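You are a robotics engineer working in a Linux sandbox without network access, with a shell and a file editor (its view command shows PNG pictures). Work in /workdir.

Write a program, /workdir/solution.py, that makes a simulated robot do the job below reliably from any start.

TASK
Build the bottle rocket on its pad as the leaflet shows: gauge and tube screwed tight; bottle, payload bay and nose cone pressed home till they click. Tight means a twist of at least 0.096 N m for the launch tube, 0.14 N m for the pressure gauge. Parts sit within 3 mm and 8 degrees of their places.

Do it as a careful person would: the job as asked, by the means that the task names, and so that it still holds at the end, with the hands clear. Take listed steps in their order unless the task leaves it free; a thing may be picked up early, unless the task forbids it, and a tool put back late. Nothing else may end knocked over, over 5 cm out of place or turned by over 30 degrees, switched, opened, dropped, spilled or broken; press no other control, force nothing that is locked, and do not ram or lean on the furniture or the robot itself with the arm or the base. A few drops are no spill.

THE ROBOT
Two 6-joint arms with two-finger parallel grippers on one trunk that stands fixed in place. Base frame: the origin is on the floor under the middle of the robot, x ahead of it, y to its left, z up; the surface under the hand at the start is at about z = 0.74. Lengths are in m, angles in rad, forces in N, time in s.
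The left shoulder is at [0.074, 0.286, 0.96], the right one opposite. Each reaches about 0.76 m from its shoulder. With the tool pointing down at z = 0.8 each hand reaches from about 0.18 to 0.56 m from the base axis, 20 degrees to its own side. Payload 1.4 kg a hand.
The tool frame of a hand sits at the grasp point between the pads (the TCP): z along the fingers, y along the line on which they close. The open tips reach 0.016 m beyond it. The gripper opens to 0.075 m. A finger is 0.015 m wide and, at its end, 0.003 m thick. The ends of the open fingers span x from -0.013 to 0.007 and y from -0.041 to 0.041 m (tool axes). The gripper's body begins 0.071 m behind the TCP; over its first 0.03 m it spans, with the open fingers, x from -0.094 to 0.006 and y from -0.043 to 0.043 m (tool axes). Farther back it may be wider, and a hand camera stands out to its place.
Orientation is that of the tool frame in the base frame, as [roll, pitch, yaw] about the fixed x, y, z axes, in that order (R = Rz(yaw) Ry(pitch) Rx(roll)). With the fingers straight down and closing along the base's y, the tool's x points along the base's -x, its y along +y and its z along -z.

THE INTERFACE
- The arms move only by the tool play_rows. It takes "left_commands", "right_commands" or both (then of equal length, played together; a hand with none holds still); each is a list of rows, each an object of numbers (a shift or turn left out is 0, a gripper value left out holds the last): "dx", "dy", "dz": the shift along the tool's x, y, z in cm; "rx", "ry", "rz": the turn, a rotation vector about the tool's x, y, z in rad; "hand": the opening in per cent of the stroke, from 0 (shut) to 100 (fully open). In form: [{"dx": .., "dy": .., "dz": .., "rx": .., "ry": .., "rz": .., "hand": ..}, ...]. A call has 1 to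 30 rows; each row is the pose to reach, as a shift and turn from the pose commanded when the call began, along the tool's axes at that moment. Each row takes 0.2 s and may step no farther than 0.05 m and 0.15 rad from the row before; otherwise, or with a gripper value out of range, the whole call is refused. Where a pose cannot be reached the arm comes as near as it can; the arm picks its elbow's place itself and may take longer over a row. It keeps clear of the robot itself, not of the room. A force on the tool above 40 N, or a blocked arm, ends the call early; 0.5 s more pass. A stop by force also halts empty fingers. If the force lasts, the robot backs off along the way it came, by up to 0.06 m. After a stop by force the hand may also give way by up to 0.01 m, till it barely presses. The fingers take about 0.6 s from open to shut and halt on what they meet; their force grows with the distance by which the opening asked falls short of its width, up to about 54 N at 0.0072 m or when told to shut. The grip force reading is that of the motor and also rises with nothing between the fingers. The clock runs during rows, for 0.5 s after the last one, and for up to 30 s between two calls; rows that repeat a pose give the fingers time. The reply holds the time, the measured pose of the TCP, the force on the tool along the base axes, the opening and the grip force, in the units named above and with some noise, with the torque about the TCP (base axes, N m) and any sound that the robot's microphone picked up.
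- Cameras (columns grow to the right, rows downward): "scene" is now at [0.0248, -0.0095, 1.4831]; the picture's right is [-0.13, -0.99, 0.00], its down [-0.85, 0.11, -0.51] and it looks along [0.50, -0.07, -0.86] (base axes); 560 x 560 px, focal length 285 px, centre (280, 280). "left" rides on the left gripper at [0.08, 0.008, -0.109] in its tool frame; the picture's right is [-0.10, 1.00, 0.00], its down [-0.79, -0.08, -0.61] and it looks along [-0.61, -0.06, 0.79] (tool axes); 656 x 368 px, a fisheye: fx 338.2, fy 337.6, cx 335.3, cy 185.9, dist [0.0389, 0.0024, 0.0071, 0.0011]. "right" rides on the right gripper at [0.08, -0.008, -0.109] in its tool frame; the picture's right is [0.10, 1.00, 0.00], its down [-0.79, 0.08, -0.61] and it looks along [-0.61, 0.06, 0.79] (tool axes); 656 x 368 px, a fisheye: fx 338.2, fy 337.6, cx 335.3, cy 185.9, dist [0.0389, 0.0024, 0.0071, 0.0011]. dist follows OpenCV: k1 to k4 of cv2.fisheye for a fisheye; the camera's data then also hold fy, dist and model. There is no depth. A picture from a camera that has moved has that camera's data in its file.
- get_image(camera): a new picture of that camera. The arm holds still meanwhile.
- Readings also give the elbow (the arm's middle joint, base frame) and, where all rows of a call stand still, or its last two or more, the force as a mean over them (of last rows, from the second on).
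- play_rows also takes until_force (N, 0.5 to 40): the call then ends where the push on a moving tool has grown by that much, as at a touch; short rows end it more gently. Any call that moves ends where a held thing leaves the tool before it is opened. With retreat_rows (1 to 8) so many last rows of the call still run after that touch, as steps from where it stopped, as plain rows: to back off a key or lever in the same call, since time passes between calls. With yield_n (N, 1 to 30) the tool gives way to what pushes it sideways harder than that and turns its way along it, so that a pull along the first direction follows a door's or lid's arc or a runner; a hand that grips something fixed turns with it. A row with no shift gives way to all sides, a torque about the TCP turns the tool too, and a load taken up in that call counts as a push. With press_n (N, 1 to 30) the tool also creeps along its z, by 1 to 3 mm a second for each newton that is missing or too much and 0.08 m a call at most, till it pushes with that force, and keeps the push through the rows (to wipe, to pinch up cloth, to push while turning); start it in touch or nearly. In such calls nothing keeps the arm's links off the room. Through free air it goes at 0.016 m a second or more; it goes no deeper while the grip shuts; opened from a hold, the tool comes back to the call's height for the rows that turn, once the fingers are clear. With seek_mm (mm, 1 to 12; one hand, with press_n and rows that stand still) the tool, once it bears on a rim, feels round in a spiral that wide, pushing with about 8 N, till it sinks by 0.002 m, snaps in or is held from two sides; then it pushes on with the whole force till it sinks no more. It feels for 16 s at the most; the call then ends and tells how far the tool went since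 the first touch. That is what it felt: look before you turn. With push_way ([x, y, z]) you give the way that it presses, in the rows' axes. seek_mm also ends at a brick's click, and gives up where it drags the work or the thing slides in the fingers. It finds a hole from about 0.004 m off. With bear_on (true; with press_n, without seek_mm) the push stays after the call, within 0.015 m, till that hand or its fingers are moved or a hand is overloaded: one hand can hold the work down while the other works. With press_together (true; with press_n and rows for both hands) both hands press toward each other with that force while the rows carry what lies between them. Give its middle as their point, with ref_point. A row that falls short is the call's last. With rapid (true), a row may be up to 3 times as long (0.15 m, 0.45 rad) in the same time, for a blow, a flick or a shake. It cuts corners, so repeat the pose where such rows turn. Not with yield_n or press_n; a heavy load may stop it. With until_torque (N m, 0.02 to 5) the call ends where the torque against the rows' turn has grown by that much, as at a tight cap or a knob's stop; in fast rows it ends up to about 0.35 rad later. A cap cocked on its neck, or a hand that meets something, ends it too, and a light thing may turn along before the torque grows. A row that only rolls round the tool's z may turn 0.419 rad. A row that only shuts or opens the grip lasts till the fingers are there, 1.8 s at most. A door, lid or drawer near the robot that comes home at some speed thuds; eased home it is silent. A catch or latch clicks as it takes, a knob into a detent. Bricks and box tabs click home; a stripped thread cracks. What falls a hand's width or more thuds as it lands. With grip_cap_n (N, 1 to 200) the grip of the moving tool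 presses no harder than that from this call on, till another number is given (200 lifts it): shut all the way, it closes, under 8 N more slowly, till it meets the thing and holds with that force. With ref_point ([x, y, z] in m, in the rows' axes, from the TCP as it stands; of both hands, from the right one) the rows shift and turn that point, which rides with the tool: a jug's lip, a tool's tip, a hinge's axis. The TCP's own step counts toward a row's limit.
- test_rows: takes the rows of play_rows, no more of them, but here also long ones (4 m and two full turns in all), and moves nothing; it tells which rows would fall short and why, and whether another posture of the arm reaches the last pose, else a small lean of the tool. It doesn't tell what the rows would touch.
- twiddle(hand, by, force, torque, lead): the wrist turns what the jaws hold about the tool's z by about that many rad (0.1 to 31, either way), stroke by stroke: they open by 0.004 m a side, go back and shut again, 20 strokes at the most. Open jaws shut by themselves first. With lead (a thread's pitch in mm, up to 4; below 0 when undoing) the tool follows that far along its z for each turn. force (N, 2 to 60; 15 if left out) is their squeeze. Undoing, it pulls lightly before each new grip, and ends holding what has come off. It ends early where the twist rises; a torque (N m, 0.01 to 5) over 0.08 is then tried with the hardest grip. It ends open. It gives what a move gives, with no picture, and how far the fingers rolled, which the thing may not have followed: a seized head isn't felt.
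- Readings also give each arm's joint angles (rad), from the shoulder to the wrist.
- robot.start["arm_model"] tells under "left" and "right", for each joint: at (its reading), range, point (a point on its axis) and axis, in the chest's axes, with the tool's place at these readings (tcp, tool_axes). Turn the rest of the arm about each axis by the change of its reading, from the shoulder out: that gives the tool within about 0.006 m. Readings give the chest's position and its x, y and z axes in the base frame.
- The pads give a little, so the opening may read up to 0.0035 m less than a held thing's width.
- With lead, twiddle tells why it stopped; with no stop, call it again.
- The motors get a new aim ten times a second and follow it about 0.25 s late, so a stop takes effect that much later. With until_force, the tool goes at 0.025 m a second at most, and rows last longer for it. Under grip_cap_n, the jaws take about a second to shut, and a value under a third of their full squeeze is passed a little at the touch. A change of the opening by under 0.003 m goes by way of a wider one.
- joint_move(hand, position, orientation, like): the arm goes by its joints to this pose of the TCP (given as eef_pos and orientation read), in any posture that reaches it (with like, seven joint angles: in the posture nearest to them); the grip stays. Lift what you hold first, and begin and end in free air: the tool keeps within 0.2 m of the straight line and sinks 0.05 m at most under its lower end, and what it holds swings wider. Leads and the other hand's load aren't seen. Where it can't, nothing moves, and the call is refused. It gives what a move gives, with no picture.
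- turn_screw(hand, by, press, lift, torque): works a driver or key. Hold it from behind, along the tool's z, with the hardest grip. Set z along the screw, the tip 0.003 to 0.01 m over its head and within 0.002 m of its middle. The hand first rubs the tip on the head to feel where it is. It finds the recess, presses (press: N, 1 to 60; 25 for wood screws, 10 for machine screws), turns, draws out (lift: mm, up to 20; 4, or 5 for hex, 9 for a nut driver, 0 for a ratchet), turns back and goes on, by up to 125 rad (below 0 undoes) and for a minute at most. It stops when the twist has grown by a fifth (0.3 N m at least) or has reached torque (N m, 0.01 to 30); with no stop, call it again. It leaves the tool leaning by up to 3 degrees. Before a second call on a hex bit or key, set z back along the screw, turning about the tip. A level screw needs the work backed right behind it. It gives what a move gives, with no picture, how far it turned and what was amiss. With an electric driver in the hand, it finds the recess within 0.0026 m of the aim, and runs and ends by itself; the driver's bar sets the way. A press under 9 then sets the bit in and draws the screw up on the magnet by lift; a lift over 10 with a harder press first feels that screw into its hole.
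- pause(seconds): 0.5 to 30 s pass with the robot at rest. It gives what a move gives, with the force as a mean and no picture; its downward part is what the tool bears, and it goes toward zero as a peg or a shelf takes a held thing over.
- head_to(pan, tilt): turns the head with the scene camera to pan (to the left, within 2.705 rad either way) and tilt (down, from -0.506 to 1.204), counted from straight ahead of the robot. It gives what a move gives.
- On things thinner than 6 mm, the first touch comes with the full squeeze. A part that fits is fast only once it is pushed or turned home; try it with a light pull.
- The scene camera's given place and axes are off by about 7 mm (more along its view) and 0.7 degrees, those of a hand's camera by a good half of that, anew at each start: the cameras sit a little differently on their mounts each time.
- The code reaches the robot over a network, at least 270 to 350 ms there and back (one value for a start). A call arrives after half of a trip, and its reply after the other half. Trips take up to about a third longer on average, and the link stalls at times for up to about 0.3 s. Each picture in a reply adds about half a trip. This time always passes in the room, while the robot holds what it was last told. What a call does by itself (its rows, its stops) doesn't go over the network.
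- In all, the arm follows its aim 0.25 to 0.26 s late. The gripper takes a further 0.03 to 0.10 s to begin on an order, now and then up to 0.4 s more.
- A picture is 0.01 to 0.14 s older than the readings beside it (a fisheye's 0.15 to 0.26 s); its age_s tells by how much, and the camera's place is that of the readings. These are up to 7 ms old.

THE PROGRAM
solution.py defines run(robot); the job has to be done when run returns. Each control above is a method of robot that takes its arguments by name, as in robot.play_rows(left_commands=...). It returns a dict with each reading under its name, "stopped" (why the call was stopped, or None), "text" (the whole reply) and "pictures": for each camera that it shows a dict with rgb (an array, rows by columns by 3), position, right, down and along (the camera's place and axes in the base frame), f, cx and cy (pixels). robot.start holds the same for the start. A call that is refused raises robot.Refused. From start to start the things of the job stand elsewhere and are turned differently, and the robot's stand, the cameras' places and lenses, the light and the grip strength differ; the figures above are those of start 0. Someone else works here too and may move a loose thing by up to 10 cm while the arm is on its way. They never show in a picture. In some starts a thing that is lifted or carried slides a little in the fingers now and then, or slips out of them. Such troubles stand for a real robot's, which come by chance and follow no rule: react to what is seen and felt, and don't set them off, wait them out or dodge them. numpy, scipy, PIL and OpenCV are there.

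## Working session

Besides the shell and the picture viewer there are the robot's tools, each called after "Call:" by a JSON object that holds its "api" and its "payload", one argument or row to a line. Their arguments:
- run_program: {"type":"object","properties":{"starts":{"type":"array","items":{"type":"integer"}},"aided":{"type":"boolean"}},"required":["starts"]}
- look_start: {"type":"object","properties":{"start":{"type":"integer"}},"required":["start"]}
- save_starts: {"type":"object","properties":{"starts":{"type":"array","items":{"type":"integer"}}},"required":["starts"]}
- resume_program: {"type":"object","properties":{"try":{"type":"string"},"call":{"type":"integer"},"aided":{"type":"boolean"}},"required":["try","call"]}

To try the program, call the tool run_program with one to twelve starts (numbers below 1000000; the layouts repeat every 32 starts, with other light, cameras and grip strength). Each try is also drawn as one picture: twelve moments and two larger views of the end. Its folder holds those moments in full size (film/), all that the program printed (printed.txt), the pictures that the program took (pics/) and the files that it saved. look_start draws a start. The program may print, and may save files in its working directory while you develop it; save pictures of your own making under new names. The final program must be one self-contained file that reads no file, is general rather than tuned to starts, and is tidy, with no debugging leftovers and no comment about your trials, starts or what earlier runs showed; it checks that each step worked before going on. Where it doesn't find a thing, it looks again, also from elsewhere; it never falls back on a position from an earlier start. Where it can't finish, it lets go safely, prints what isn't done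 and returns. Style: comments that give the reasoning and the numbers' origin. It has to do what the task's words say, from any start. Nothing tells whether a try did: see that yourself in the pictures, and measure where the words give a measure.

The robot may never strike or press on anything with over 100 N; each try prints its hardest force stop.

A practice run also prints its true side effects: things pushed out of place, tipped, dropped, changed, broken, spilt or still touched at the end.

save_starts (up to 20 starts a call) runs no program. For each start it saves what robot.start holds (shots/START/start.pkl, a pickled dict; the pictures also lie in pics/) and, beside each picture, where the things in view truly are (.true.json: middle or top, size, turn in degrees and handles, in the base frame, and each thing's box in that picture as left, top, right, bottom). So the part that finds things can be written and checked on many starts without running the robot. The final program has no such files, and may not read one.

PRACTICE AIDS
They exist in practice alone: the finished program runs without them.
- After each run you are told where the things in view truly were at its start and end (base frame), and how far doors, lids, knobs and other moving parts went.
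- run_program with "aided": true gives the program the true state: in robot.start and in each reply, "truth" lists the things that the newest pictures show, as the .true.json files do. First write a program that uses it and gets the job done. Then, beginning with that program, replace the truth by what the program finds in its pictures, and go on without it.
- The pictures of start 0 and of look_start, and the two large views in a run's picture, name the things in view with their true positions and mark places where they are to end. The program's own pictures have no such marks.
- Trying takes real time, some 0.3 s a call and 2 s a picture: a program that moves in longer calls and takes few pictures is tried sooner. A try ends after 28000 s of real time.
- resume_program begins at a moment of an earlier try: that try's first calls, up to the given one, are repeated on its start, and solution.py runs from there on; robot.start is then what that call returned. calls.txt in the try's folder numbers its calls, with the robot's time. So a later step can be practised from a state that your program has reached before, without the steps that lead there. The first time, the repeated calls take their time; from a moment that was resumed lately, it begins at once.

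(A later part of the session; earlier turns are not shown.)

```bash
cd /workdir; cat src/l_hands.py
```

```text
# ---------------------------------------------------------------------------
# Taking, lowering, turning and letting go
# ---------------------------------------------------------------------------

@dataclass
class Seat:
    """The place that a thing is to take: at local on a base, or in the room if there is none."""
    thing: Thing
    base: Thing
    local: np.ndarray
    fit: Fit
    aside: np.ndarray = 0       # where it is being tried, counted from where it seems to be
    asked: float = 0            # the height to which it has last been sent

    def pose(self):
        return self.base.pose() @ self.local if self.base else self.local

    def there(self):
        """The thing's pose, counted from the seat."""
        return inv(self.pose()) @ self.thing.pose()

    def height(self):
        return self.there()[2, 3]

    def tool(self, height):
        """Where the tool is when the thing that it holds is so high over the seat."""
        return shifted(self.pose() @ frame(height * UP), self.aside) @ inv(self.thing.local)

    def haunts(self):
        """Poses on the base in which a thing that is missed may turn up: home, or caught on the mouth."""
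        return [shifted(self.local, height * UP) for height in (0, self.fit.mouth) if self.base]

    def guesses(self):
        """Offsets at which to try the thing: the likeliest first, and each beyond the others' play."""
        yield np.zeros(3)
        J = pose_twists(-self.thing.place())[:2] @ self.thing.jacobian()
        if self.base:
            J -= pose_twists(-self.thing.place())[:2] @ self.base.jacobian()
        variances, ways = np.linalg.eigh(J @ self.thing.state.P @ J.T + (0.5 * MM) ** 2 * np.eye(2))
        steps = np.array(list(itertools.product(range(-3, 4), repeat=2))) * 1.4 * self.fit.play
        for step in steps[np.argsort(norm(steps / np.sqrt(variances)))][:11]:
            yield np.r_[ways @ step, 0]


class Hands(Scout):
    def __init__(self, robot):
        super().__init__(robot)
        self.grip = None    # the grip that was taken last
        for thing in self.parts['tube'], *self.world.fins:
            thing.seat = Seat(thing, thing.parent, thing.local, INTO_RACK)

    def held(self):
        return next((thing for thing in self.world.things if thing.parent in self.arms), None)

    @staticmethod
    def holds(arm, grip):
        """Whether the fingers have stopped where the thing's width should stop them."""
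        return abs(arm.gap - grip.width) < min(0.003, 0.6 * grip.width)

    def take(self, thing, arm, grip, spin):
        """Close the hand on a thing. It is looked at on the way, as it may have been moved."""
        planned = thing.pose()

        def aim(back):
            return spun(thing.pose(), spin) @ grip.pose @ frame([0, 0, -back])

        arm.opening = grip.opening
        self.travel(arm, aim(grip.back))
        for back in (grip.back, 0):
            self.look(arm, thing)
            if thing.parent not in self.arms and self.world.scores.get(thing, 1) < (0.1 if thing.parent else 0.2):
                self.doubt(thing)
                raise Trouble(f'the {thing.kind} is not where it was')
            if norm(offset(planned, thing.pose()) / six(15, 15, 15, 20, 20, 20)) > 1:
                raise Trouble(f'the {thing.kind} has moved')
            if back:
                arm.settle(aim(back), 0.002, 0.004, 2)
                arm.line(aim(0.012))
                arm.trim(aim(0.012))
            arm.settle(aim(0), pace=0.004)
        if thing.kind == 'seal' and not thing.parent:
            arm.press(aim(0), arm.tool[:3, 3], 1.5)     # it is so flat that the tips have to touch the table
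        self.shut(thing, arm, grip, spin)

    def doubt(self, thing):
        """Have a thing sought anew, unless it is in a hand or part of the rocket."""
        if thing.known() and thing.parent not in self.arms and not thing.built:
            self.world.lose(thing)

    def shut(self, thing, arm, grip, spin):
        # The rubber seal has to stay round, so the fingers stop as soon as they hold it.
        arm.grip(grip.width if thing.kind == 'seal' else 0, SQUEEZE[thing.kind])
        note(f'gap {arm.gap * 1e3:.1f}') #DEV
        if not self.holds(arm, grip):
            self.release(arm, grip)
            self.doubt(thing)
            raise Trouble(f'the {thing.kind} is not well between the fingers')
        # The pads centre the thing between them and square it to their faces.
        seen, meant = inv(arm.tool) @ spun(thing.pose(), spin), inv(grip.pose)
        point = carry(meant, grip.point)
        local = shifted(swung(meant, point, rot_y(offset(meant, seen)[4])),
                        (carry(seen, grip.point) - point) * [1, 0, 1])
        for rider in self.world.things:
            if rider.parent is thing:
                rider.local = frame(R=rot_z(-spin)) @ rider.local
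        thing.put(arm, local, six(1, 0.4, 1, 0.7, 2, 0.7), point)
        self.grip = grip

    @staticmethod
    def release(arm, grip):
        arm.grip(grip.opening)
        arm.line(arm.tool @ frame([0, 0, -grip.back]), 0.012)

    def hand_over(self, thing, tool, grip, spin):
        """Hold a thing out at a pose of the tool, and take it from there with the other hand."""
        giver, held_by = thing.parent, self.grip
        self.travel(giver, tool)
        self.watch(thing)
        self.take(thing, self.other(giver), grip, spin)
        self.release(giver, held_by)
        self.park(giver)
        self.watch(thing)

    def watch(self, thing, base=None):
        """Look at a held thing, and at its base. It may have slid up or down the pads, or tipped."""
        arm, grip = thing.parent, self.grip
        gone = not self.holds(arm, grip)
        if not gone:
            up = arm.tool[2, :3]
            thing.blur(six(0.2, 0.1, 0.6, 0.1, 0.7, 0.1), carry(thing.local, grip.point),
                       rot_y(math.atan2(up[0], up[2])))
            self.look_closely(thing, *[base] * bool(base))
            # The fingers don't close on the seal's going, so only the pictures tell of that.
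            slid = norm(carry(grip.pose @ thing.local, grip.point) - grip.point)
            gone = thing.kind == 'seal' and (self.world.scores.get(thing, 1) < 0.13 or slid > 0.01)
        if gone:
            self.world.lose(thing)
            self.release(arm, grip)
            raise Trouble(f'the {thing.kind} is no longer between the fingers')
        if base and self.world.scores.get(base, 1) < UNSEEN:
            if self.world.scores.get(self.parts['pad'], 1) < SEEN:
                self.doubt(self.parts['pad'])
            raise Trouble(f'the {base.kind} is not where it was')

    def lift(self, thing, height=LIFT):
        """Lift a held thing; if it is still on its seat, then until it is clear of that."""
        arm, seat = thing.parent, thing.seat
        if seat and norm(seat.there()[:2, 3]) < 0.025:
            height = max(height, seat.fit.clear + HOVER - seat.height())
        arm.line(shifted(arm.tool, (height + 2 * SAG) * UP), 0.01)
        self.watch(thing)

    def lower(self, seat):
        """Bring a held thing over its seat and down into it. Where it meets a rim, it is lifted
        off and tried a little to one side: the joints stick too much for it to be rubbed in."""
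        thing, fit, arm = seat.thing, seat.fit, seat.thing.parent
        arm.heard = ''
        self.travel(arm, seat.tool(fit.clear + HOVER))
        self.watch(thing, seat.base)
        thing.seat = seat
        for seat.asked in np.linspace(fit.clear + 0.012, min(fit.mouth, fit.clear) + 0.008,
                                      2 + int(abs(fit.clear - fit.mouth) / 0.02)):
            arm.line(seat.tool(seat.asked))
            arm.trim(seat.tool(seat.asked), 0.7)
        if seat.base:
            down = (fit.rests - seat.height()) * UP
            self.lend_an_eye(arm, thing, [down, down - self.grip.back * arm.tool[:3, 2], 0.02 * UP])
        for seat.aside in seat.guesses():
            if seat.base:
                self.align(seat)
            if self.sink(seat):
                return
            # On turning back, the joints' friction swallows some 8 mm of the command.
            arm.line(seat.tool(fit.mouth + 0.02), 0.01)
            seat.asked = fit.mouth + 0.009
            arm.line(seat.tool(seat.asked))
            # Meeting the rim may have pushed it askew.
            thing.blur(six(1, 0.1, 1.5, 0.3, 4, 0.3), carry(thing.local, self.grip.point))
        raise Trouble(f'the {thing.kind} does not go in')

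    @staticmethod
    def creep(seat, step, share):
        """Send the hand a step lower than before, so that no joint turns back. Returns by how much the
        thing's foot misses the seat's axis; a share of that is made up for from then on."""
        thing, arm = seat.thing, seat.thing.parent
        seat.asked -= step
        arm.line(seat.tool(seat.asked), 0.006)
        aim = seat.tool(seat.height())
        arm.trim(aim, share * np.array([1, 1, 0, 0.5, 0.5, 0.5]), thing.place())
        note(f'  to {seat.asked * 1e3:.1f} h {seat.height() * 1e3:.1f} off', (thing.place() - (aim @ thing.local)[:3, 3])[:2] * 1e3, offset(aim, arm.tool)[3:] / DEG, 'F', arm.force, arm.heard) #DEV
        return norm((aim @ thing.local)[:2, 3] - thing.place()[:2])

    def align(self, seat):
        """Steer the thing's foot to about 3 mm over the mouth."""
        fit = seat.fit
        for i in range(8):
            if i in (0, 2):
                self.watch(seat.thing, seat.base)
            miss = self.creep(seat, np.clip(0.5 * (seat.height() - fit.mouth - 0.004), 0.0003, 0.004), 0.7)
            over = seat.height() - fit.mouth
            if i > 1 and (over < 0.0005 or over < 0.007 and miss < min(0.5 * fit.play, 0.0006)):
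                break
        note(f'aligned {seat.thing.kind} in {i} aside', seat.aside * 1e3, 'miss %.1f' % (miss * 1e3), 'h %.1f' % (seat.height() * 1e3)) #DEV

    def sink(self, seat):
        """Lower the thing while it follows, then press it. Returns whether it has gone all the way."""
        thing, fit, arm = seat.thing, seat.fit, seat.thing.parent
        behind, went = 0, 1
        # In free air, too, the hand stops up to 3 mm short of a step or beyond it.
        while seat.height() > fit.rests + 0.001 and (behind < 0.005 or went > 0.0015):
            before = seat.height()
            step = min(0.004 if before > fit.mouth - 0.004 else 0.008, before - fit.rests + 0.001)
            self.creep(seat, step, 0.5 * (before > fit.mouth + 0.005))
            went = before - seat.height()
            behind = max(behind + step - went, 0)
        if seat.height() > max(fit.mouth - 0.003, fit.rests + 0.003):
            return False
        for _ in range(10):
            before = seat.height()
            force = fit.push if before < fit.rests + 0.002 else fit.shove
            if force:
                arm.press(seat.tool(before), thing.place(), force)
                note(f'  press h {seat.height() * 1e3:.1f} off', offset(seat.tool(seat.height()), arm.tool) / six(*[1] * 6), 'F', arm.force, arm.heard) #DEV
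            if seat.height() > before - 0.0015:
                break
        return self.click_home(seat) if fit.snaps else not fit.shove or seat.height() < fit.rests + 0.004

    def click_home(self, seat):
        """Press a part ever harder until it has clicked and is down. Returns whether it is.

        A pull would tell nothing: the rocket stands loose on its tube and would come along."""
        thing, arm = seat.thing, seat.thing.parent
        for force in (11, 16, 22):
            if seat.height() > 0.012 or 'snap' in arm.heard and seat.height() < 0.0015:
                break
            arm.press(seat.tool(seat.height()), thing.place(), force)
            note(f'  click {force} h {seat.height() * 1e3:.1f} F', arm.force, arm.heard) #DEV
        return seat.height() < (0.006 if 'snap' in arm.heard else 0.002)

    def let_go(self, seat):
        """Open the hand, draw it back, and see where the thing has come to rest."""
        arm = seat.thing.parent
        arm.ease()
        self.leave(seat)
        self.draw_back(arm, seat.thing)

    def draw_back(self, arm, thing):
        arm.line(arm.tool @ frame([0, 0, -self.grip.back]), 0.012)
        self.look_closely(thing)

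    def leave(self, seat):
        """Open the hand. The thing is taken to stay upright over its seat, turned as it was held."""
        there = seat.there()
        seat.thing.parent.grip(self.grip.opening)
        if seat.base:
            shift, sigma = np.clip(there[2, 3], 0, 0.006) / 2 * UP, six(0.8, 0.8, 4, 1.5, 1.5, 1.5)
        else:
            shift, sigma = seat.local[:3, :3] @ there[:3, 3] * [1, 1, 0], six(2, 2, 0.1, 0, 0, 2)
        seat.thing.put(seat.base, spun(shifted(seat.local, shift), heading(there[:3, 0])), sigma)

    @staticmethod
    def arc(arm, start, axis, angle, sink=0.0):
        """The joint readings that swing the tool from start about the z of axis, sinking on the way."""
        shares = np.linspace(0, 1, int(abs(angle) / 0.05) + 2)[1:]
        return arm.reach([shifted(swung(start, axis[:3, 3], rot(axis[:3, 2] * angle * k)), -sink * k * UP)
                          for k in shares])

    @staticmethod
    def turned(start, end, about):
        """The turn about the upright from one pose to another; it is taken to be near about."""
        return wrap(heading((end @ inv(start))[:3, 0]) - about) + about
```

```bash
cd /workdir; cat src/m_job.py dev.py
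```

```text
# ---------------------------------------------------------------------------
# The job
# ---------------------------------------------------------------------------

# The leaflet's steps: the part, its base, the height of its seat over the base's foot, and its fit.
STEPS = [('gauge', 'stud', 0, Fit(0.0115, 0.0115, 0.0015, rests=0.006)),
         ('tube', 'socket', 0.004, Fit(0.016, 0.016, 0.0015, rests=0.006)),
         ('seal', 'tube', 0.016, Fit(0.079, 0.079, 0.001, rests=0.07, push=0, shove=0)),
         ('collar', 'tube', -0.004, Fit(0.028, 0.099, 0.0012)),
         ('can', 'collar', 0.038, Fit(0.008, 0.061, 0.0012)),
         *[('fin', 'can', 0, Fit(0.0443, 0.052, 0.0006, push=0, shove=3))] * 4,
         ('bottle', 'tube', 0.024, Fit(0.071, 0.073, 0.001, push=7, snaps=True)),
         ('bay', 'bottle', 0.117, Fit(0.022, 0.022, 0.001, push=7, snaps=True)),
         ('ballast', 'bay', 0.0245, Fit(0.008, 0.008, 0.0015, push=1)),
         ('chute', 'ballast', 0.013, Fit(0.005, 0.007, 0.0015, push=1)),
         ('nose', 'bay', 0.024, Fit(0.0086, 0.0475, 0.001, push=7, snaps=True))]
LATE_PARTS = ('bottle', 'bay', 'ballast', 'chute', 'nose')
PITCH = 0.002
THREADS = dict(gauge=0.4, tube=0.28)
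ANY_TURN = np.arange(0, TURN, SPIN_STEP)


class Job(Hands):
    def __init__(self, robot):
        super().__init__(robot)
        self.turning = None     # the seat of a part that is being turned on its base

    def work(self):
        self.survey()
        self.persist(self.look_ahead)
        for number, step in enumerate(STEPS):
            if done(self, number, step[0]): continue #DEV
            mark(self) #DEV
            self.persist(self.add, *step)
            if step[0] == 'fin' and not self.free_rails():
                self.persist(self.square_fins)
        for arm in self.arms:
            self.park(arm)

    def persist(self, task, *arguments):
        for self.world.setbacks in range(8):
            try:
                return task(*arguments)
            except Trouble as trouble:
                note('TROUBLE', trouble) #DEV
                last = trouble
                with contextlib.suppress(Trouble):
                    self.recover()
        raise last

    def recover(self):
        """Get the hands free of whatever went wrong."""
        thing, turning, self.turning = self.held(), self.turning, None
        if thing and turning:
            self.let_go(turning)
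        elif thing:
            thing.parent.ease()
            self.lift(thing, 0)

    def add(self, kind, base_kind, height, fit):
        """Fetch a part and fit it."""
        base, held = self.parts[base_kind], self.held()
        if held and held.kind != kind:
            self.set_aside(held)
        thing = self.held() or self.parts.get(kind) or self.next_fin()
        note(f'=== {kind}') #DEV
        self.seek(thing)
        if thing.parent is base:    # from an attempt that was broken off
            if kind in THREADS and thing.seat.height() < fit.rests + 0.004:
                return self.screw(thing.seat)
            if kind not in THREADS and self.shows_home(thing.seat):
                return self.confirm(thing.seat)

        def goals(router):
            if kind == 'fin':
                return ([router.station(base.pose() @ rail, base, fit) for rail in self.free_rails()]
                        + ([] if router.in_hand else self.turned_rails(router, fit)))
            return [router.station(base.pose() @ frame(height * UP), base, fit, ANY_TURN, kind in THREADS)]

        seat = self.bring(thing, goals)
        if kind in THREADS:
            return self.screw(seat)
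        arm = thing.parent
        self.let_go(seat)
        self.confirm(seat, fit.snaps and 'snap' in arm.heard)

    def bring(self, thing, goals):
        """Take a thing to one of the stations that goals(router) gives, by way of other places if
        need be, and lower it there. Returns its seat; it is still held."""
        for _ in range(14):
            self.seek(self.parts['pad'])
            self.seek(thing)
            leg = self.next_leg(thing, goals)
            if leg.cost == np.inf:
                self.make_room(thing)
                continue
            note(f'leg {leg.cost:.1f} {leg.arm.name} tilt {math.degrees(math.acos(-leg.grip.pose[2, 2])):.0f}', 'goal' if leg.end is leg.goal else 'air' if leg.meeting else leg.end.pose[:3, 3] * 100) #DEV
            if leg.goal.turn:
                self.rotate_can(leg.goal.turn)
            elif thing.parent not in self.arms:
                self.take(thing, leg.arm, leg.grip, leg.taken_at)
                self.lift(thing)
            elif leg.meeting:
                self.hand_over(thing, *leg.meeting)
            else:
                base, pose = leg.end.base, spun(leg.end.pose, leg.left_at)
                seat = Seat(thing, base, inv(base.pose()) @ pose if base else pose, leg.end.fit)
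                self.lower(seat)
                if leg.end is leg.goal:
                    return seat
                self.let_go(seat)
        raise Trouble(f'the {thing.kind} has been set down time and again')

    def next_leg(self, thing, goals):
        """Plan a thing's route. Odd grips are thought of only if the good ones won't do well."""
        router = Router(self.world, thing, self.grip if thing.parent in self.arms else None)
        leg = router.route(goals(router))
        if router.in_hand or leg.cost < 5 * LEG_COST:
            return leg
        router = Router(self.world, thing, odd=True)
        return min(leg, router.route(goals(router)), key=lambda leg: leg.cost)

    def loose_parts(self):
        return [t for t in self.world.things if t.found and t.parent is None and t.kind not in FURNITURE]

    def can_take(self, thing):
        return any(Router(self.world, thing, odd=odd).source().cost.min() < 8 for odd in (False, True))

    def make_room(self, thing):
        """Set aside a part that keeps the hands from a thing."""
        for other in sorted(self.loose_parts(), key=lambda t: norm(t.place() - thing.place()))[:5]:
            if other is not thing and not self.held():
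                other.found = False
                helps = self.can_take(thing)
                other.found = True
                if helps and not self.can_take(thing) and self.can_take(other):
                    return self.set_aside(other)
        raise Trouble(f'no way to bring the {thing.kind} to its place')

    def look_ahead(self):
        """Set aside the parts that the finished rocket would shut in."""
        rocket = self.parts['rocket']
        for thing in filter(None, [self.held(), *self.loose_parts()]):
            rocket.found = True
            shut_in = thing.kind in LATE_PARTS and not self.can_take(thing)
            rocket.found = False
            if thing.parent in self.arms or shut_in and self.can_take(thing):
                self.set_aside(thing)

    def set_aside(self, thing):
        """Put a part well clear of the rocket, of the robot, and of the ways to the farthest parts."""
        note(f'=== aside {thing.kind}') #DEV
        avoid = [np.linspace(self.parts['socket'].place(), (0.15, 0, TABLE), 9)]
        avoid += [np.linspace(shoulder(np.sign(t.place()[1])), t.place(), 20)[8:]
                  for t in self.loose_parts() if t is not thing and t.place()[0] > 0.62]

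        def goals(router):
            stations = [router.station(frame(p)) for p in router.spots()]
            for station in stations:
                apart = norm((np.vstack(avoid) - station.pose[:3, 3])[:, :2]).min()
                station.cost += (max(0.2 - apart, 0) / 0.03) ** 2
            return stations

        self.let_go(self.bring(thing, goals))

    def shows_home(self, seat):
        """Whether the last look found a thing in its seat: within the task's 3 mm, and upright."""
        there = seat.there()
        note(f'home? {seat.thing.kind}', there[:3, 3] * 1e3, 'lean %.1f' % (lean(there) / DEG), 'score %.2f' % self.world.scores.get(seat.thing, np.nan)) #DEV
        return self.world.scores.get(seat.thing, 0) > 0.13 and abs(there[2, 3]) < 0.003 and lean(there) < 6 * DEG

    def confirm(self, seat, felt=False):
        """Count a part as built if it has been felt to be fast in its seat, or shows there.
        If it doesn't at once, each hand in turn goes to have a better look."""
        thing, lookouts = seat.thing, list(self.arms)
        while not (self.shows_home(seat) or felt):
            if not lookouts:
                self.doubt(thing)
                raise Trouble(f'the {thing.kind} does not sit in its place')
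            self.lend_an_eye(lookouts.pop(), thing, [])
            self.look_closely(thing)
        thing.put(seat.base, spun(seat.local, heading(seat.there()[:3, 0])), six(0.4, 0.4, 0.6, 0.4, 0.4, 1))
        thing.built = True

    def screw(self, seat):
        """Turn a part clockwise, stroke by stroke, until two strokes running find it tight."""
        thing = seat.thing
        note(f'=== screw {thing.kind}') #DEV
        if thing.parent in self.arms:
            self.turning = seat
            self.park(self.other(thing.parent))
            self.stroke(seat, self.room_to_turn(thing))
            self.turning = None
            self.let_go(seat)
            mark(self) #DEV
        arm, grip, spin, angle = Router(self.world, thing).swing(-TURN)
        self.turning = seat
        self.take(thing, arm, grip, spin)
        total, was_tight = 0, False
        while True:
            went, tight = self.stroke(seat, angle)
            total -= went
            note(f'total {total / TURN:.2f}') #DEV
            self.leave(seat)
            if tight and was_tight or total > 5 * TURN:
                break
            was_tight = tight
            arm.follow(self.arc(arm, thing.pose() @ grip.pose, thing.pose(), -went), 0.02)
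            self.look(arm, thing)
            note('height %.1f' % (1e3 * seat.height())) #DEV
            arm.settle(spun(thing.pose(), -went) @ grip.pose)
            self.shut(thing, arm, grip, -went)
        self.turning = None
        self.draw_back(arm, thing)
        if not tight:
            raise Trouble(f'the {thing.kind} does not get tight')
        self.confirm(seat, total > 1.2 * TURN)

    def stroke(self, seat, angle):
        """Turn a held part by up to angle. Returns how far it went, and whether it is tight."""
        arm, axis = seat.thing.parent, seat.base.pose()
        start = shifted(arm.tool, -0.003 * UP)
        free = arm.follow(self.arc(arm, start, axis, angle, -angle / TURN * PITCH), 0.012, until_torque=0.15)
        went = stop = self.turned(start, arm.tool, angle / 2)
        note(f'stroke {went:.2f} of {angle:.2f} M', (arm.moment * 100), 'F', arm.force, 'lag %.0f' % (arm.roll_lag() * 1e3)) #DEV
        if free:
            return went, False
        arm.lead[3:] = 0
        aim, upright = went, -arm.tool[2, 2]
        while aim > max(angle - 0.1, stop - 0.7):
            aim -= 0.05 if arm.roll_lag() < 0.015 else 0.025
            arm.line(shifted(swung(start, axis[:3, 3], rot_z(aim)), aim / TURN * PITCH * UP))
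            went = self.turned(start, arm.tool, angle / 2)
            note(f'  step {aim:.3f} {went:.3f} M', (arm.moment * 100), 'F', arm.force, 'lag %.0f' % (arm.roll_lag() * 1e3)) #DEV
            if arm.roll_lag() > 0.01 + 0.09 * THREADS[seat.thing.kind] * upright:
                return went, True
        return went, False

    def room_to_turn(self, thing):
        router = Router(self.world, thing, self.grip)
        costs = router.costs(spun(thing.pose(), -np.arange(1, 19) * SPIN_STEP), 0)[self.arms.index(thing.parent), :, -1]
        return -SPIN_STEP * max(np.cumprod(costs < costs[0] + 2.5).sum(), 1)

    def free_rails(self):
        taken = [fin.local[:3, 3] for fin in self.world.fins if fin.built]
        return [rail for rail in RAILS if all(norm(rail[:3, 3] - p) > 0.02 for p in taken)]

    def next_fin(self):
        """One that has gone astray, else the nearest: its slot is then free for passing on the far ones."""
        return min((fin for fin in self.world.fins if not fin.built),
                   key=lambda fin: fin.place()[0] * (fin.known() and fin.parent is not self.parts['can']))

    def turned_rails(self, router, fit):
        """The stations that a fin could go to if the can, which is loose, were turned first."""
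        can, rails = self.parts['can'], self.free_rails()
        saved, options = can.local, []
        askew = heading((inv(self.parts['pad'].pose()) @ can.pose())[:3, 0])
        for facing in np.arange(0, TURN, 15 * DEG) - askew:
            turn, rail = min(((wrap(facing - heading(rail[:3, 0])), rail) for rail in rails), key=lambda p: abs(p[0]))
            can.local = spun(saved, turn)
            station = router.station(can.pose() @ rail, can, fit)
            station.cost += 1 + 0.2 * abs(turn) + 0.3 * (abs(wrap(askew + turn, TURN / 4)) > 0.1)
            station.turn = turn * (abs(turn) > 0.1)
            options.append(station)
        can.local = saved
        return options

    def rotate_can(self, angle):
        can, collar = self.parts['can'], self.parts['collar']
        seat = Seat(can, collar, frame(0.038 * UP), None)
        note(f'turn can {angle / DEG:.0f}') #DEV
        while abs(angle) > 1.5 * DEG:
            arm, grip, spin, part = Router(self.world, can).swing(angle)
            self.turning = seat
            self.take(can, arm, grip, spin)
            start = arm.tool
            arm.follow(self.arc(arm, start, collar.pose(), part), 0.012)
            arm.settle(swung(start, collar.place(), rot_z(part)))
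            angle -= self.turned(start, arm.tool, part)
            self.turning = None
            self.let_go(seat)
            self.confirm(seat)

    def square_fins(self):
        for _ in range(3):
            askew = wrap(heading((inv(self.parts['pad'].pose()) @ self.parts['can'].pose())[:3, 0]), TURN / 4)
            note(f'askew {askew / DEG:.1f}') #DEV
            if abs(askew) < 2 * DEG:
                return
            self.rotate_can(-askew)


def run(robot):
    Job(robot).work()


# ------------------------------- development only -------------------------------
import pickle, time, os, sys, traceback
np.set_printoptions(precision=1, suppress=True, linewidth=220)
NAMES={'launch pad':'pad','neck seal':'seal','release collar':'collar','fin can':'can','rocket fin':'fin','ballast weight':'ballast','rolled parachute':'chute','launch tube':'tube','rocket bottle':'bottle','payload bay':'bay','nose cone':'nose','pressure gauge':'gauge','fin holder':'rack','bottle holder':'stand'}
def snapshot(w):
    M=w.state.members; d=[]
    for m in M:
        e={k:v for k,v in m.__dict__.items() if k not in('state','parent','shape','robot','fingers','camera','at','seat')}
        if hasattr(m,'parent'): e['parent']=M.index(m.parent) if m.parent else None
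        d.append(e)
    return dict(members=d,P=np.float32(w.state.P),colours={M.index(k):v for k,v in w.table_colours.items()},footprint=w.footprint)
def restore(w,s):
    M=w.state.members; w.state.P=np.float64(s['P']); w.table_colours={M[k]:v for k,v in s['colours'].items()}; w.footprint=s['footprint']
    if len(s['members'])<len(M): w.state.P=np.pad(w.state.P,(0,6))
    for m,e in zip(M,s['members']):
        m.__dict__.update(e)
        if 'parent' in e: m.parent=None if e['parent'] is None else M[e['parent']]
class Tap:
    def __init__(s,robot,n=0): s.robot=robot; s.start=robot.start; s.Refused=robot.Refused; s.n=n; s.truth=None; s.moves=open('moves.pkl','wb'); s.clock=0
    def __getattr__(s,k):
        def call(**kw):
            if s.n>LIMIT or time.time()-T0>60*MINUTES: raise Enough
            r=getattr(s.robot,k)(**kw); s.n+=1; s.clock=r.get('clock',s.clock)
            if k=='get_image': s.truth=r.get('truth')
            if r.get('stopped') or r.get('heard') or 'out of reach' in r['text']:
                extra=[l for l in r['text'].split('\n') if not l.startswith(('clock','left_','right_','chest','head','truth','left joints','right joints','stops so far'))]
                note('  >>',' '.join(extra)[:230])
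            return r
        return call
TAP=None; RESUME=None; STOP=None
BRIEF=[]; LOG=None; LIMIT=1300; T0=time.time(); MINUTES=45
class Enough(BaseException): pass
def note(*a):
    if LOG is None: return
    s=' '.join(map(str,a)); print(f'[{TAP.n}]',s,file=LOG,flush=True)
    if s.startswith('aligned') and BRIEF: BRIEF[-1]+='+'
    if s.startswith(('===','turn can','askew')): BRIEF.append(f"{TAP.n} {s.replace('=== ','')}")
    if s.startswith('TROUBLE'): BRIEF.append(f'{TAP.n} !{s[8:75]}')
_study=World.study
def study(w,picture,camera,focus=(),widely=False):
    if TAP is None: return _study(w,picture,camera,focus,widely)
    pickle.dump(dict(n=TAP.n,world=snapshot(w),pic={k:v for k,v in picture.items() if k!='rgb'},camera=w.state.members.index(camera),focus=[w.state.members.index(t) for t in focus],search=widely,truth=TAP.truth,grip=JOB.grip and JOB.grip.__dict__),LOOKS); LOOKS.flush()
    t=time.process_time(); had=[x for x in w.things if x.found]; v=_study(w,picture,camera,focus,widely); CPU[0]+=time.process_time()-t
    s=f"look {'scene' if camera is w.head_camera else camera.parent.name[0]}"
    for x in w.things:
        if x in focus or x.found!=(x in had):
            s+=f" | {x.kind}{'' if x.found else ' LOST'} {w.scores.get(x,np.nan):.2f}"
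            c=[t for t in TAP.truth or [] if NAMES.get(t['name'])==x.kind]
            if c and x.known():
                p=x.middle()+(x.pose()[:3,0]*.01 if x.kind=='pad' else 0); t=min(c,key=lambda t:norm(p-t['centre'])); e=(p-t['centre'])*1e3
                if x.kind in('pad','rack','stand'): e[2]=0
                s+=f" e{e} t{lean(x.pose())/DEG:.0f}/{t['tilt']}"
    if '|' in s: note(s)
    return v
World.study=study
_play=Arm.play
def play(a,commands,**o):
    r=_play(a,commands,**o)
    if TAP: pickle.dump(dict(n=TAP.n,arm=a.name,rows=len(commands),cmd=commands[-1],read=a.reading,tool=a.tool,q=a.q,lead=a.lead,force=a.force,moment=a.moment,gap=a.gap,opt=o,stopped=a.stopped),TAP.moves); TAP.moves.flush()
    return r
Arm.play=play
def mark(job):
    if TAP: pickle.dump(dict(n=TAP.n,world=snapshot(job.world),grip=job.grip and job.grip.__dict__),MARKS); MARKS.flush(); note('mark')
def done(job,number,kind): return number-5<4-len(job.free_rails()) if kind=='fin' else job.parts[kind].built
def loadall(fn):
    f=open(fn,'rb'); out=[]
    while True:
        try: out.append(pickle.load(f))
        except EOFError: return out
CPU=[0]
def run(robot):
    global TAP,LOOKS,MARKS,JOB,LOG
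    LOG=open('log.txt','w')
    LOOKS=open('looks.pkl','wb'); MARKS=open('marks.pkl','wb'); TAP=Tap(robot,RESUME[1] if RESUME else 0); start=robot.start
    if RESUME:
        import glob
        TAP.start=dict(start,pictures=pickle.load(open('/workdir/shots/0/start.pkl','rb'))['pictures'])
    JOB=job=Job(TAP)
    if RESUME:
        m=[m for m in loadall(f'/workdir/runs/{RESUME[0]}/marks.pkl') if m['n']==RESUME[1]][-1]; restore(job.world,m['world']); job.survey=lambda:None; job.grip=m['grip'] and Grip(**m['grip'])
    try: (STOP or Job.work)(job)
    except (Trouble,Enough) as e: BRIEF.append('END '+repr(e)); traceback.print_exc(file=LOG)
    except Exception: BRIEF.append(traceback.format_exc()[-500:])
    B=[b for i,b in enumerate(BRIEF) if b.split(' ',1)[-1] not in [x.split(' ',1)[-1] for x in BRIEF[max(0,i-2):i]] or 'fin' in b]
    LOG.flush(); print('; '.join(B)[-1300:],f'| cpu {time.process_time():.0f} real {(time.time()-T0)/60:.0f} min')
```

```bash
cd /workdir; cat es.py; echo ------; cat es2.py; echo ------; cat off.py; echo -----; cat sub.py; cat build.py
```

```text
# edge support of focus things: as they are, displaced, flipped
exec(open('/workdir/off.py').read())
rng=np.random.default_rng(0)
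def support(w,v,t):
    e,c,s=v.outlines([t],w.bodies(v.camera))[t]
    if len(e)<6: return None
    X,uv,nr,_=v.edge_places(t.pose(),e)
    lg=np.log(v.rgb+15); ss=np.arange(-12,12.1,.5); line=uv[:,None]+ss[:,None]*nr[:,None]; aside=nr[:,None,::-1]*[1,-1]
    prof=sum(cv2.remap(lg,np.float32(line+k*aside),None,cv2.INTER_LINEAR,borderMode=cv2.BORDER_REPLICATE) for k in (-2,-1,0,1,2))/5
    return dict(contrast=c[:,0]!=c[:,1],r2=np.float32([v.find_edges(uv+k*nr,nr,c,2) for k in(0,-5,5,-9,9)]),r3=np.float32(v.find_edges(uv,nr,c,3)),grad=np.float16(norm(prof[:,2:]-prof[:,:-2])),apart=max(1.0,2.5/(v.scale(t.place())*MM),len(t.shape.edges(carry(inv(t.pose()),v.camera.place())))/700))
out=[]
for r in sys.argv[1:]:
  d=rundir(r); seen=collections.Counter() if 0 else {}
  for l in loadall(d+'/looks.pkl'):
    if not l['focus'] or not l['truth']: continue
    k=l['world']['members'][l['focus'][0]]['kind']; seen[k]=seen.get(k,0)+1
    if k=='fin' and seen[k]%6 and l['n'] not in(868,970,972,974,980,998) or seen[k]>14 and k!='fin' and k!='bay': continue
    w,v=replay(d,l); t=w.state.members[l['focus'][0]]
    c=[x for x in l['truth'] if NAMES.get(x['name'])==k]
    if not c or not t.known(): continue
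    x=min(c,key=lambda x:norm(t.middle()-x['centre'])); ok=norm(t.middle()-x['centre'])<.017 and (abs(lean(t.pose())/DEG-x['tilt'])<15 or k=='seal' and x['tilt']>170)
    where='hand' if t.parent in w.arms else 'seat' if t.parent else 'loose'; own=t.parent is v.camera.parent
    row=dict(r=r,n=l['n'],k=k,ok=ok,where=where,score=w.scores.get(t,np.nan),sup=support(w,v,t),scale=v.scale(t.middle()))
    s=snapshot(w); s=pickle.loads(pickle.dumps(s))
    for name in('moved','flip','lying'):
        restore(w,pickle.loads(pickle.dumps(s)))
        if name=='moved':
            if where!='loose': continue
            T=shifted(t.local,.05*level(rng.random()*TURN))
        elif name=='lying':
            if where!='loose' or k=='seal': continue
            P=[shifted(P,[*t.middle()[:2],TABLE]) for P in resting_poses(k,True) if abs(P[2,2])<.7]
            T=max((w.trial(v,t,T,.02,16) for T in P),key=first)[2]
        else:
            if where!='loose' or k not in('bay','ballast','collar','can','gauge','bottle'): continue
            T=swung(t.local,carry(t.local,t.shape.centre),t.local[:3,:3]@rot_x(TURN/2)@t.local[:3,:3].T)
        t.put(t.parent,T,six(10,10,2,6,6,12) if name=='lying' else six(5,5,.1,0,0,3),carry(T,t.shape.centre)); w.fit(v,[t],{}); row[name]=support(w,v,t)
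    out.append(row)
pickle.dump(out,open(f'es_{sys.argv[1]}.pkl','wb'))
------
import pickle,glob,numpy as np,sys
np.set_printoptions(precision=2,suppress=True,linewidth=220)
R=sum([pickle.load(open(f,'rb')) for f in glob.glob('es_*.pkl')],[])
pc=lambda v:np.nanpercentile(v,[0,5,50]) if len(v) else ''
hi=lambda v:np.nanpercentile(v,[50,95,100]) if len(v) else ''
def a2(s): return s['r2'][:,1]/(1+s['r2'][:,0]**2)
def v1(s): a=a2(s)[:,s['contrast']]; return a[0].mean()-a[1:3].mean() if a.shape[1]>15 else np.nan
def v2(s): c=s['contrast']; return ((abs(s['r3'][0])<1)&(s['r3'][1]>.04))[c].mean() if c.sum()>15 else np.nan
def g(s):
    G=np.float32(s['grad']); m=G.shape[1]//2; return G[:,m-2:m+3].max(1),np.median(G[:,m-16:m+17],1),G
def v3(s):
    p,med,G=g(s); c=s['contrast']; return (p>2*med+.01)[c].mean() if c.sum()>15 else np.nan
def v4(s):
    p,med,G=g(s); m=G.shape[1]//2; c=s['contrast']; return (p>=G[:,m-8:m+9].max(1))[c].mean() if c.sum()>15 else np.nan
def t1(s): return (a2(s)[0]-.1).sum()*s['apart']
def t2(s):
    p,med,G=g(s); m=G.shape[1]//2; return ((p>=G[:,m-5:m+6].max(1))*(p/(p+2*np.median(G)+.02))-.25).sum()*s['apart']
def t3(s): return (((abs(s['r3'][0])<1)&(s['r3'][1]>.04))-.35).sum()*s['apart']
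if sys.argv[1]=='v':
  for f in(v1,v2,v3,v4):
    print(f.__name__)
    for k in dict.fromkeys(r['k'] for r in R):
        A=[r for r in R if r['k']==k and r['ok'] and r['sup']]
        print(' ',k.ljust(8),len(A),'right',pc([f(r['sup']) for r in A]),*[x for n in('moved','lying') for x in(n,hi([f(r[n]) for r in A if r.get(n)]))],'wrong',hi([f(r['sup']) for r in R if r['k']==k and not r['ok'] and r['sup']]))
else:
  for f in(t1,t2,t3):
    print(f.__name__)
    for k in dict.fromkeys(r['k'] for r in R):
        A=[r for r in R if r['k']==k and r['ok'] and r['sup']]
        print(' ',k.ljust(8),*[x for n in('flip','lying') for x in(n,np.sort([f(r[n])/max(f(r['sup']),1) for r in A if r.get(n)])[-7:])])
------
# offline helpers: exec'd on top of the program's source
import sys,pickle,json,time,os,glob
sys.path.insert(0,'/workdir')
import build as _b
open('/tmp/sol.py','w').write(_b.source(upto=os.environ.get('UPTO','z')))
exec(compile(open('/tmp/sol.py').read(),'/tmp/sol.py','exec'))
from mont import mont
np.set_printoptions(precision=2,suppress=True,linewidth=200)
NAMES={'launch pad':'pad','neck seal':'seal','release collar':'collar','fin can':'can','rocket fin':'fin','ballast weight':'ballast','rolled parachute':'chute','launch tube':'tube','rocket bottle':'bottle','payload bay':'bay','nose cone':'nose','pressure gauge':'gauge','fin holder':'rack','bottle holder':'stand'}
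def truepose(t):
    n=NAMES[t['name']]; R=rot_z(t['yaw']*DEG); p=np.array([*t['centre'][:2],t['foot_top_z'][0]])
    if n=='pad': p=p-R@[0.010,0,0]
    if n=='fin': p=p-R@[0.0275,0,0]
    return n,frame(p,R)
def layout(i):
    import tab; T=tab.things(i%32); out={}
    for k,t in T.items():
        if k!='fins': n,P=truepose(t); out[n]=P
    if 'rack' not in out:
        P=[truepose(t)[1] for t in T['fins']]
        out['rack']=frame([*(np.mean([p[:3,3] for p in P],0)+P[0][:3,0]*.0255)[:2],TABLE],P[0][:3,:3])
    P=out['tube']; out['stand']=frame([*(P[:3,3]-P[:3,0]*.05)[:2],TABLE],P[:3,:3]@rot_z(TURN/2))
    return out
def overlay(w,view,zoom=1,crop=None,gamma=.8):
    im=(255*(np.clip(view.rgb[:,:,::-1],0,255)/255.)**gamma).astype(np.uint8)
    o=np.zeros(2)
    if crop: o=np.array(crop[:2]); im=im[crop[1]:crop[3],crop[0]:crop[2]]
    im=cv2.resize(im,None,fx=zoom,fy=zoom,interpolation=cv2.INTER_CUBIC)
    nodes=[t for t in w.things if t.known()]+(view.camera.parent.fingers if view.camera is not w.head_camera else [])
    for n,(e,c,s) in view.outlines(nodes,w.bodies(view.camera)).items():
        for p,cc in zip(view.project(carry(n.pose(),e[:,:3])),c):
            cv2.circle(im,tuple((((p-o+.5)*zoom-.5)*16).astype(int).tolist()),int(6+4*zoom),(255,255,0) if cc[0]!=cc[1] else (255,0,255),-1,cv2.LINE_AA,4)
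    return im
_d=open('/workdir/dev.py').read()
exec(_d[_d.index('def snapshot'):_d.index('class Tap')]); exec(_d[_d.index('def loadall'):_d.index('CPU=[0]')])
from PIL import Image
class FakeRobot:
    def __init__(s,i=0): s.start=pickle.load(open(f'/workdir/shots/{i}/start.pkl','rb'))
def rundir(r):
    return glob.glob(f'/workdir/runs/{r}')[0] if '_' in str(r) else sorted(glob.glob(f'/workdir/runs/{int(r):03d}_*'))[0]
def newworld():
    r=FakeRobot(); return World(r.start,functools.partial(Arm,r))
def picture(d,l,w):
    cam=w.state.members[l['camera']]; name='scene' if cam is w.head_camera else cam.parent.name
    return dict(l['pic'],rgb=np.array(Image.open(picfiles(d).get(l['n'],f"{d}/pics/000_{name}.png")).convert('RGB'))),cam
@functools.lru_cache(None)
def picfiles(d):
    calls=[int(x.split()[0]) for x in open(d+'/calls.txt') if 'get_image' in x]
    fs=sorted((f for f in glob.glob(d+'/pics/*.png') if not os.path.basename(f).startswith('000')),key=lambda f:int(os.path.basename(f).split('_')[0]))
    return dict(zip(calls[::-1],fs[::-1]))
def replay(d,l,w=None):
    """restore the world before a logged look, and redo it"""
    w=w or newworld(); restore(w,l['world']); p,cam=picture(d,l,w); M=w.state.members
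    return w,w.study(p,cam,[M[k] for k in l['focus']],l['search'])
def setread(w,l):
    M=w.state.members
    for a in w.arms:
        e=l['world']['members'][M.index(a)]; T=e['reading']
        a.read({f'{a.name}_eef_pos':T[:3,3],f'{a.name}_orientation':Rotation.from_matrix(T[:3,:3]).as_euler('xyz'),f'{a.name}_finger_gap':e['gap'],f'{a.name}_wrist_force':e['force'],f'{a.name}_moment':e['moment']})
    w.head.local=l['world']['members'][M.index(w.head)]['local']
def note(*a): pass
def rerun(d,each=None):
    """redo the survey of a run with the present code"""
    L=loadall(d+'/looks.pkl'); r=FakeRobot(); r.head_to=lambda **k:None; j=Job(r); w=j.world; M=w.state.members; it=iter(L); j.views=[]
    for a in w.arms: a.camera.local=L[0]['world']['members'][M.index(a.camera)]['local']
    def look(arm=None,*focus,widely=False):
        l=next(it); setread(w,l); p,cam=picture(d,l,w); v=w.study(p,cam,focus,widely); j.views.append(v)
        if each: each(w,v,l)
        return v
    j.look=j.look_from_above=look; j.travel=j.park=lambda *a,**k:None; j.survey()
    return j
def errors(w,i):
    L=layout(i); out={}
    for k,T in L.items():
        t=w.parts[k]
        out[k]=(t.place()-T[:3,3])*1e3 if t.known() else None
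    return out
def load(d):
    i=int(d.split('start')[1]); w=newworld(); restore(w,pickle.load(open(f'/workdir/worlds/{i%32}.pkl','rb'))); V=[]
    for l in loadall(d+'/looks.pkl')[:13]:
        setread(w,l); p,cam=picture(d,l,w); v=View(p,cam,w.posture()); v.read_colours(w.bodies(cam),w.table_colours.get(cam)); V.append(v)
    return i,w,V
def atlook(r,n):
    """a Job whose world is as it was just after the look at call n"""
    d=rundir(r); l=[l for l in loadall(d+'/looks.pkl') if l['n']==n][0]; j=Job(FakeRobot()); w,v=replay(d,l,j.world); j.view=v
    if l.get('grip'): j.grip=Grip(**l['grip'])
    return j
def show(r,ns,out='v/a.png',cols=2,after=True,zoom=1,crop=None):
    d=rundir(r); L=loadall(d+'/looks.pkl'); ims=[]
    for l in L:
        if l['n'] in ns:
            w,v=replay(d,l); im=overlay(w,v,zoom,crop); im=cv2.resize(im,(656,368)) if im.shape[0]==560 and not crop else im
            cv2.putText(im,str(l['n']),(5,20),0,.6,(0,255,0),2); ims.append(im)
    ims+=[ims[0]*0]*(-len(ims)%cols)
    cv2.imwrite(out,np.vstack([np.hstack(ims[k:k+cols]) for k in range(0,len(ims),cols)]))
-----
def sub(fn,a,b):
    fn='/workdir/'+(fn if fn in('dev.py','ks.py','off.py','gmm.py') else 'src/'+fn)
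    s=open(fn).read(); assert s.count(a)==1,(fn,s.count(a),a); open(fn,'w').write(s.replace(a,b))
import sys,glob,re,os
def source(dev=True,upto='z'):
    out=''
    for f in sorted(glob.glob('/workdir/src/[a-z]_*.py')):
        if os.path.basename(f)[0]>upto: continue
        out+=open(f).read()
    out=out.replace('#SHADES\n',open('/workdir/src/shades.txt').read())
    if not dev: out=''.join(l for l in out.splitlines(True) if '#DEV' not in l)
    return out
if __name__=='__main__':
    final='final' in sys.argv
    s=source(not final)
    if not final:
        s+=open('/workdir/dev.py').read()
        for extra in sys.argv[1:]: s+=open(extra).read()
    open('/workdir/solution.py','w').write(s); compile(s,'solution.py','exec'); print(len(s.splitlines()),'lines')
```

```bash
cd /workdir; cat ks.py; echo ----; cat fl.py; ls; ls runs | tail -40
```

```text
# kinematic dry run of the job's logic on surveyed worlds
exec(open('/workdir/off.py').read())
LOG=[]
def note(*a): LOG.append(' '.join(map(str,a)))
def mark(j): pass
def done(*a): return False
def one(i):
    LOG.clear(); j=Job(FakeRobot()); w=j.world; restore(w,pickle.load(open(f'/workdir/worlds/{i}.pkl','rb'))); st=dict(calls=0,rows=0,looks=0,turn={})
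    for a in w.arms: a.correct(0); a.command=a.reading
    def play(a,commands,**o):
        a.parked=False; st['calls']+=1; st['rows']+=len(commands); T=commands[-1]; a.command=T
        a.read({f'{a.name}_eef_pos':T[:3,3]-SAG*UP,f'{a.name}_orientation':Rotation.from_matrix(T[:3,:3]).as_euler('xyz'),f'{a.name}_finger_gap':a.opening or st['width'],f'{a.name}_wrist_force':np.zeros(3),f'{a.name}_moment':np.zeros(3)})
        a.heard='snap'; return True
    Arm.play=play
    def shut(t,a,g,s): st['width']=g.width; Hands.shut(j,t,a,g,s)
    def look(*a,**k): st['looks']+=1
    def stroke(seat,angle):
        t=seat.thing
        if st['turn'].get(t,0)>dict(gauge=19,tube=13)[t.kind]: return 0,True
        went,_=Job.stroke(j,seat,angle); st['turn'][t]=st['turn'].get(t,0)-went; st[t.kind]=st.get(t.kind,0)+1; return went,False
    def confirm(seat,*a,**k): t,l=seat.thing,seat.local; t.local=spun(l,heading((inv(l)@t.local)[:3,0])); t.built=True
    j.click_home=lambda s:True; Arm.press=lambda *a:None; j.shut=shut; j.look=look; j.survey=lambda:None; j.stroke=stroke; j.confirm=confirm; t0=time.time(); end='ok'
    try: j.work()
    except Exception as e:
        import traceback; end=repr(e) if isinstance(e,Trouble) else traceback.format_exc()[-330:]
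    L=[l for l in LOG if l.startswith(('TROUBLE','turn can','===','leg','helper') if V else ('TROUBLE','turn can')) or l.startswith('leg') and 'goal' not in l]
    L=[l for k,l in enumerate(L) if l not in L[max(k-1,0):k] or l.startswith('turn')]
    st.pop('turn'); st.pop('width',0)
    return f'{i} {end} {st} {time.time()-t0:.0f}s | '+'; '.join(L).replace('turn can','tc')
V='-v' in sys.argv
if __name__=='__main__':
    from multiprocessing import Pool
    ids=[int(a) for a in sys.argv[1:] if a!='-v'] or sorted(int(f[:-4]) for f in os.listdir('worlds'))
    with Pool(2) as P:
        for s in P.imap(one,ids): print(s[:2200],flush=True)
----
exec(open('/workdir/off.py').read())
for d in sorted(glob.glob('runs/0[12]*')+glob.glob('runs/03*')):
    if not os.path.exists(d+'/looks.pkl'): continue
    seen={}
    try: L=loadall(d+'/looks.pkl')
    except Exception as e: continue
    for l in L:
        for t in l.get('truth') or []:
            k=NAMES.get(t['name'])
            if k and t.get('tilt',0)>40 and t['foot_top_z'][0]<.77: seen.setdefault((k,round(t['tilt']/15)*15),[]).append(l['n'])
    if seen: print(d[5:],'; '.join(f'{k} {t}: {v[0]}-{v[-1]} ({len(v)})' for (k,t),v in seen.items()))
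an1.py
an2.py
an3.py
an4.py
an5.py
an6.py
arm1.py
build.py
colours
dev.py
e1.py
e2.py
e3.py
es.py
es2.py
es_030_start12.pkl
es_030_start3.pkl
fa.py
fall.py
fg.py
fl.py
geo.pkl
geo.py
gfit.py
gmm.py
h2.py
jd.pkl
jd.py
jd2.py
jq.py
kin0.py
ks.py
lg.py
lib0.py
lib1.py
lk.py
mont.py
ms.py
mv.py
off.py
old
ov.py
pics
raw.py
reg.py
runs
s0.pkl
s4.pkl
sets.pkl
sfm.py
sh.py
shots
solution.py
src
start0
sub.py
sv.py
sv2.out
sv2.py
t.py
t2.py
t3.py
tab.py
train.py
train2.py
v
why.py
worlds
015_start4
016_start4
017_start4
018_start4
019_start4
020_start4
021_start4
022_start4
022_start7
023_start0
023_start1
023_start2
024_start1
024_start11
024_start14
024_start17
024_start22
024_start23
024_start24
024_start28
024_start5
024_start9
025_start4
026_start4
027_start4
027_start9
028_start0
028_start2
028_start4
028_start7
029_start2
029_start3
029_start6
029_start7
029_start8
030_start12
030_start2
030_start3
030_start4
030_start8
```

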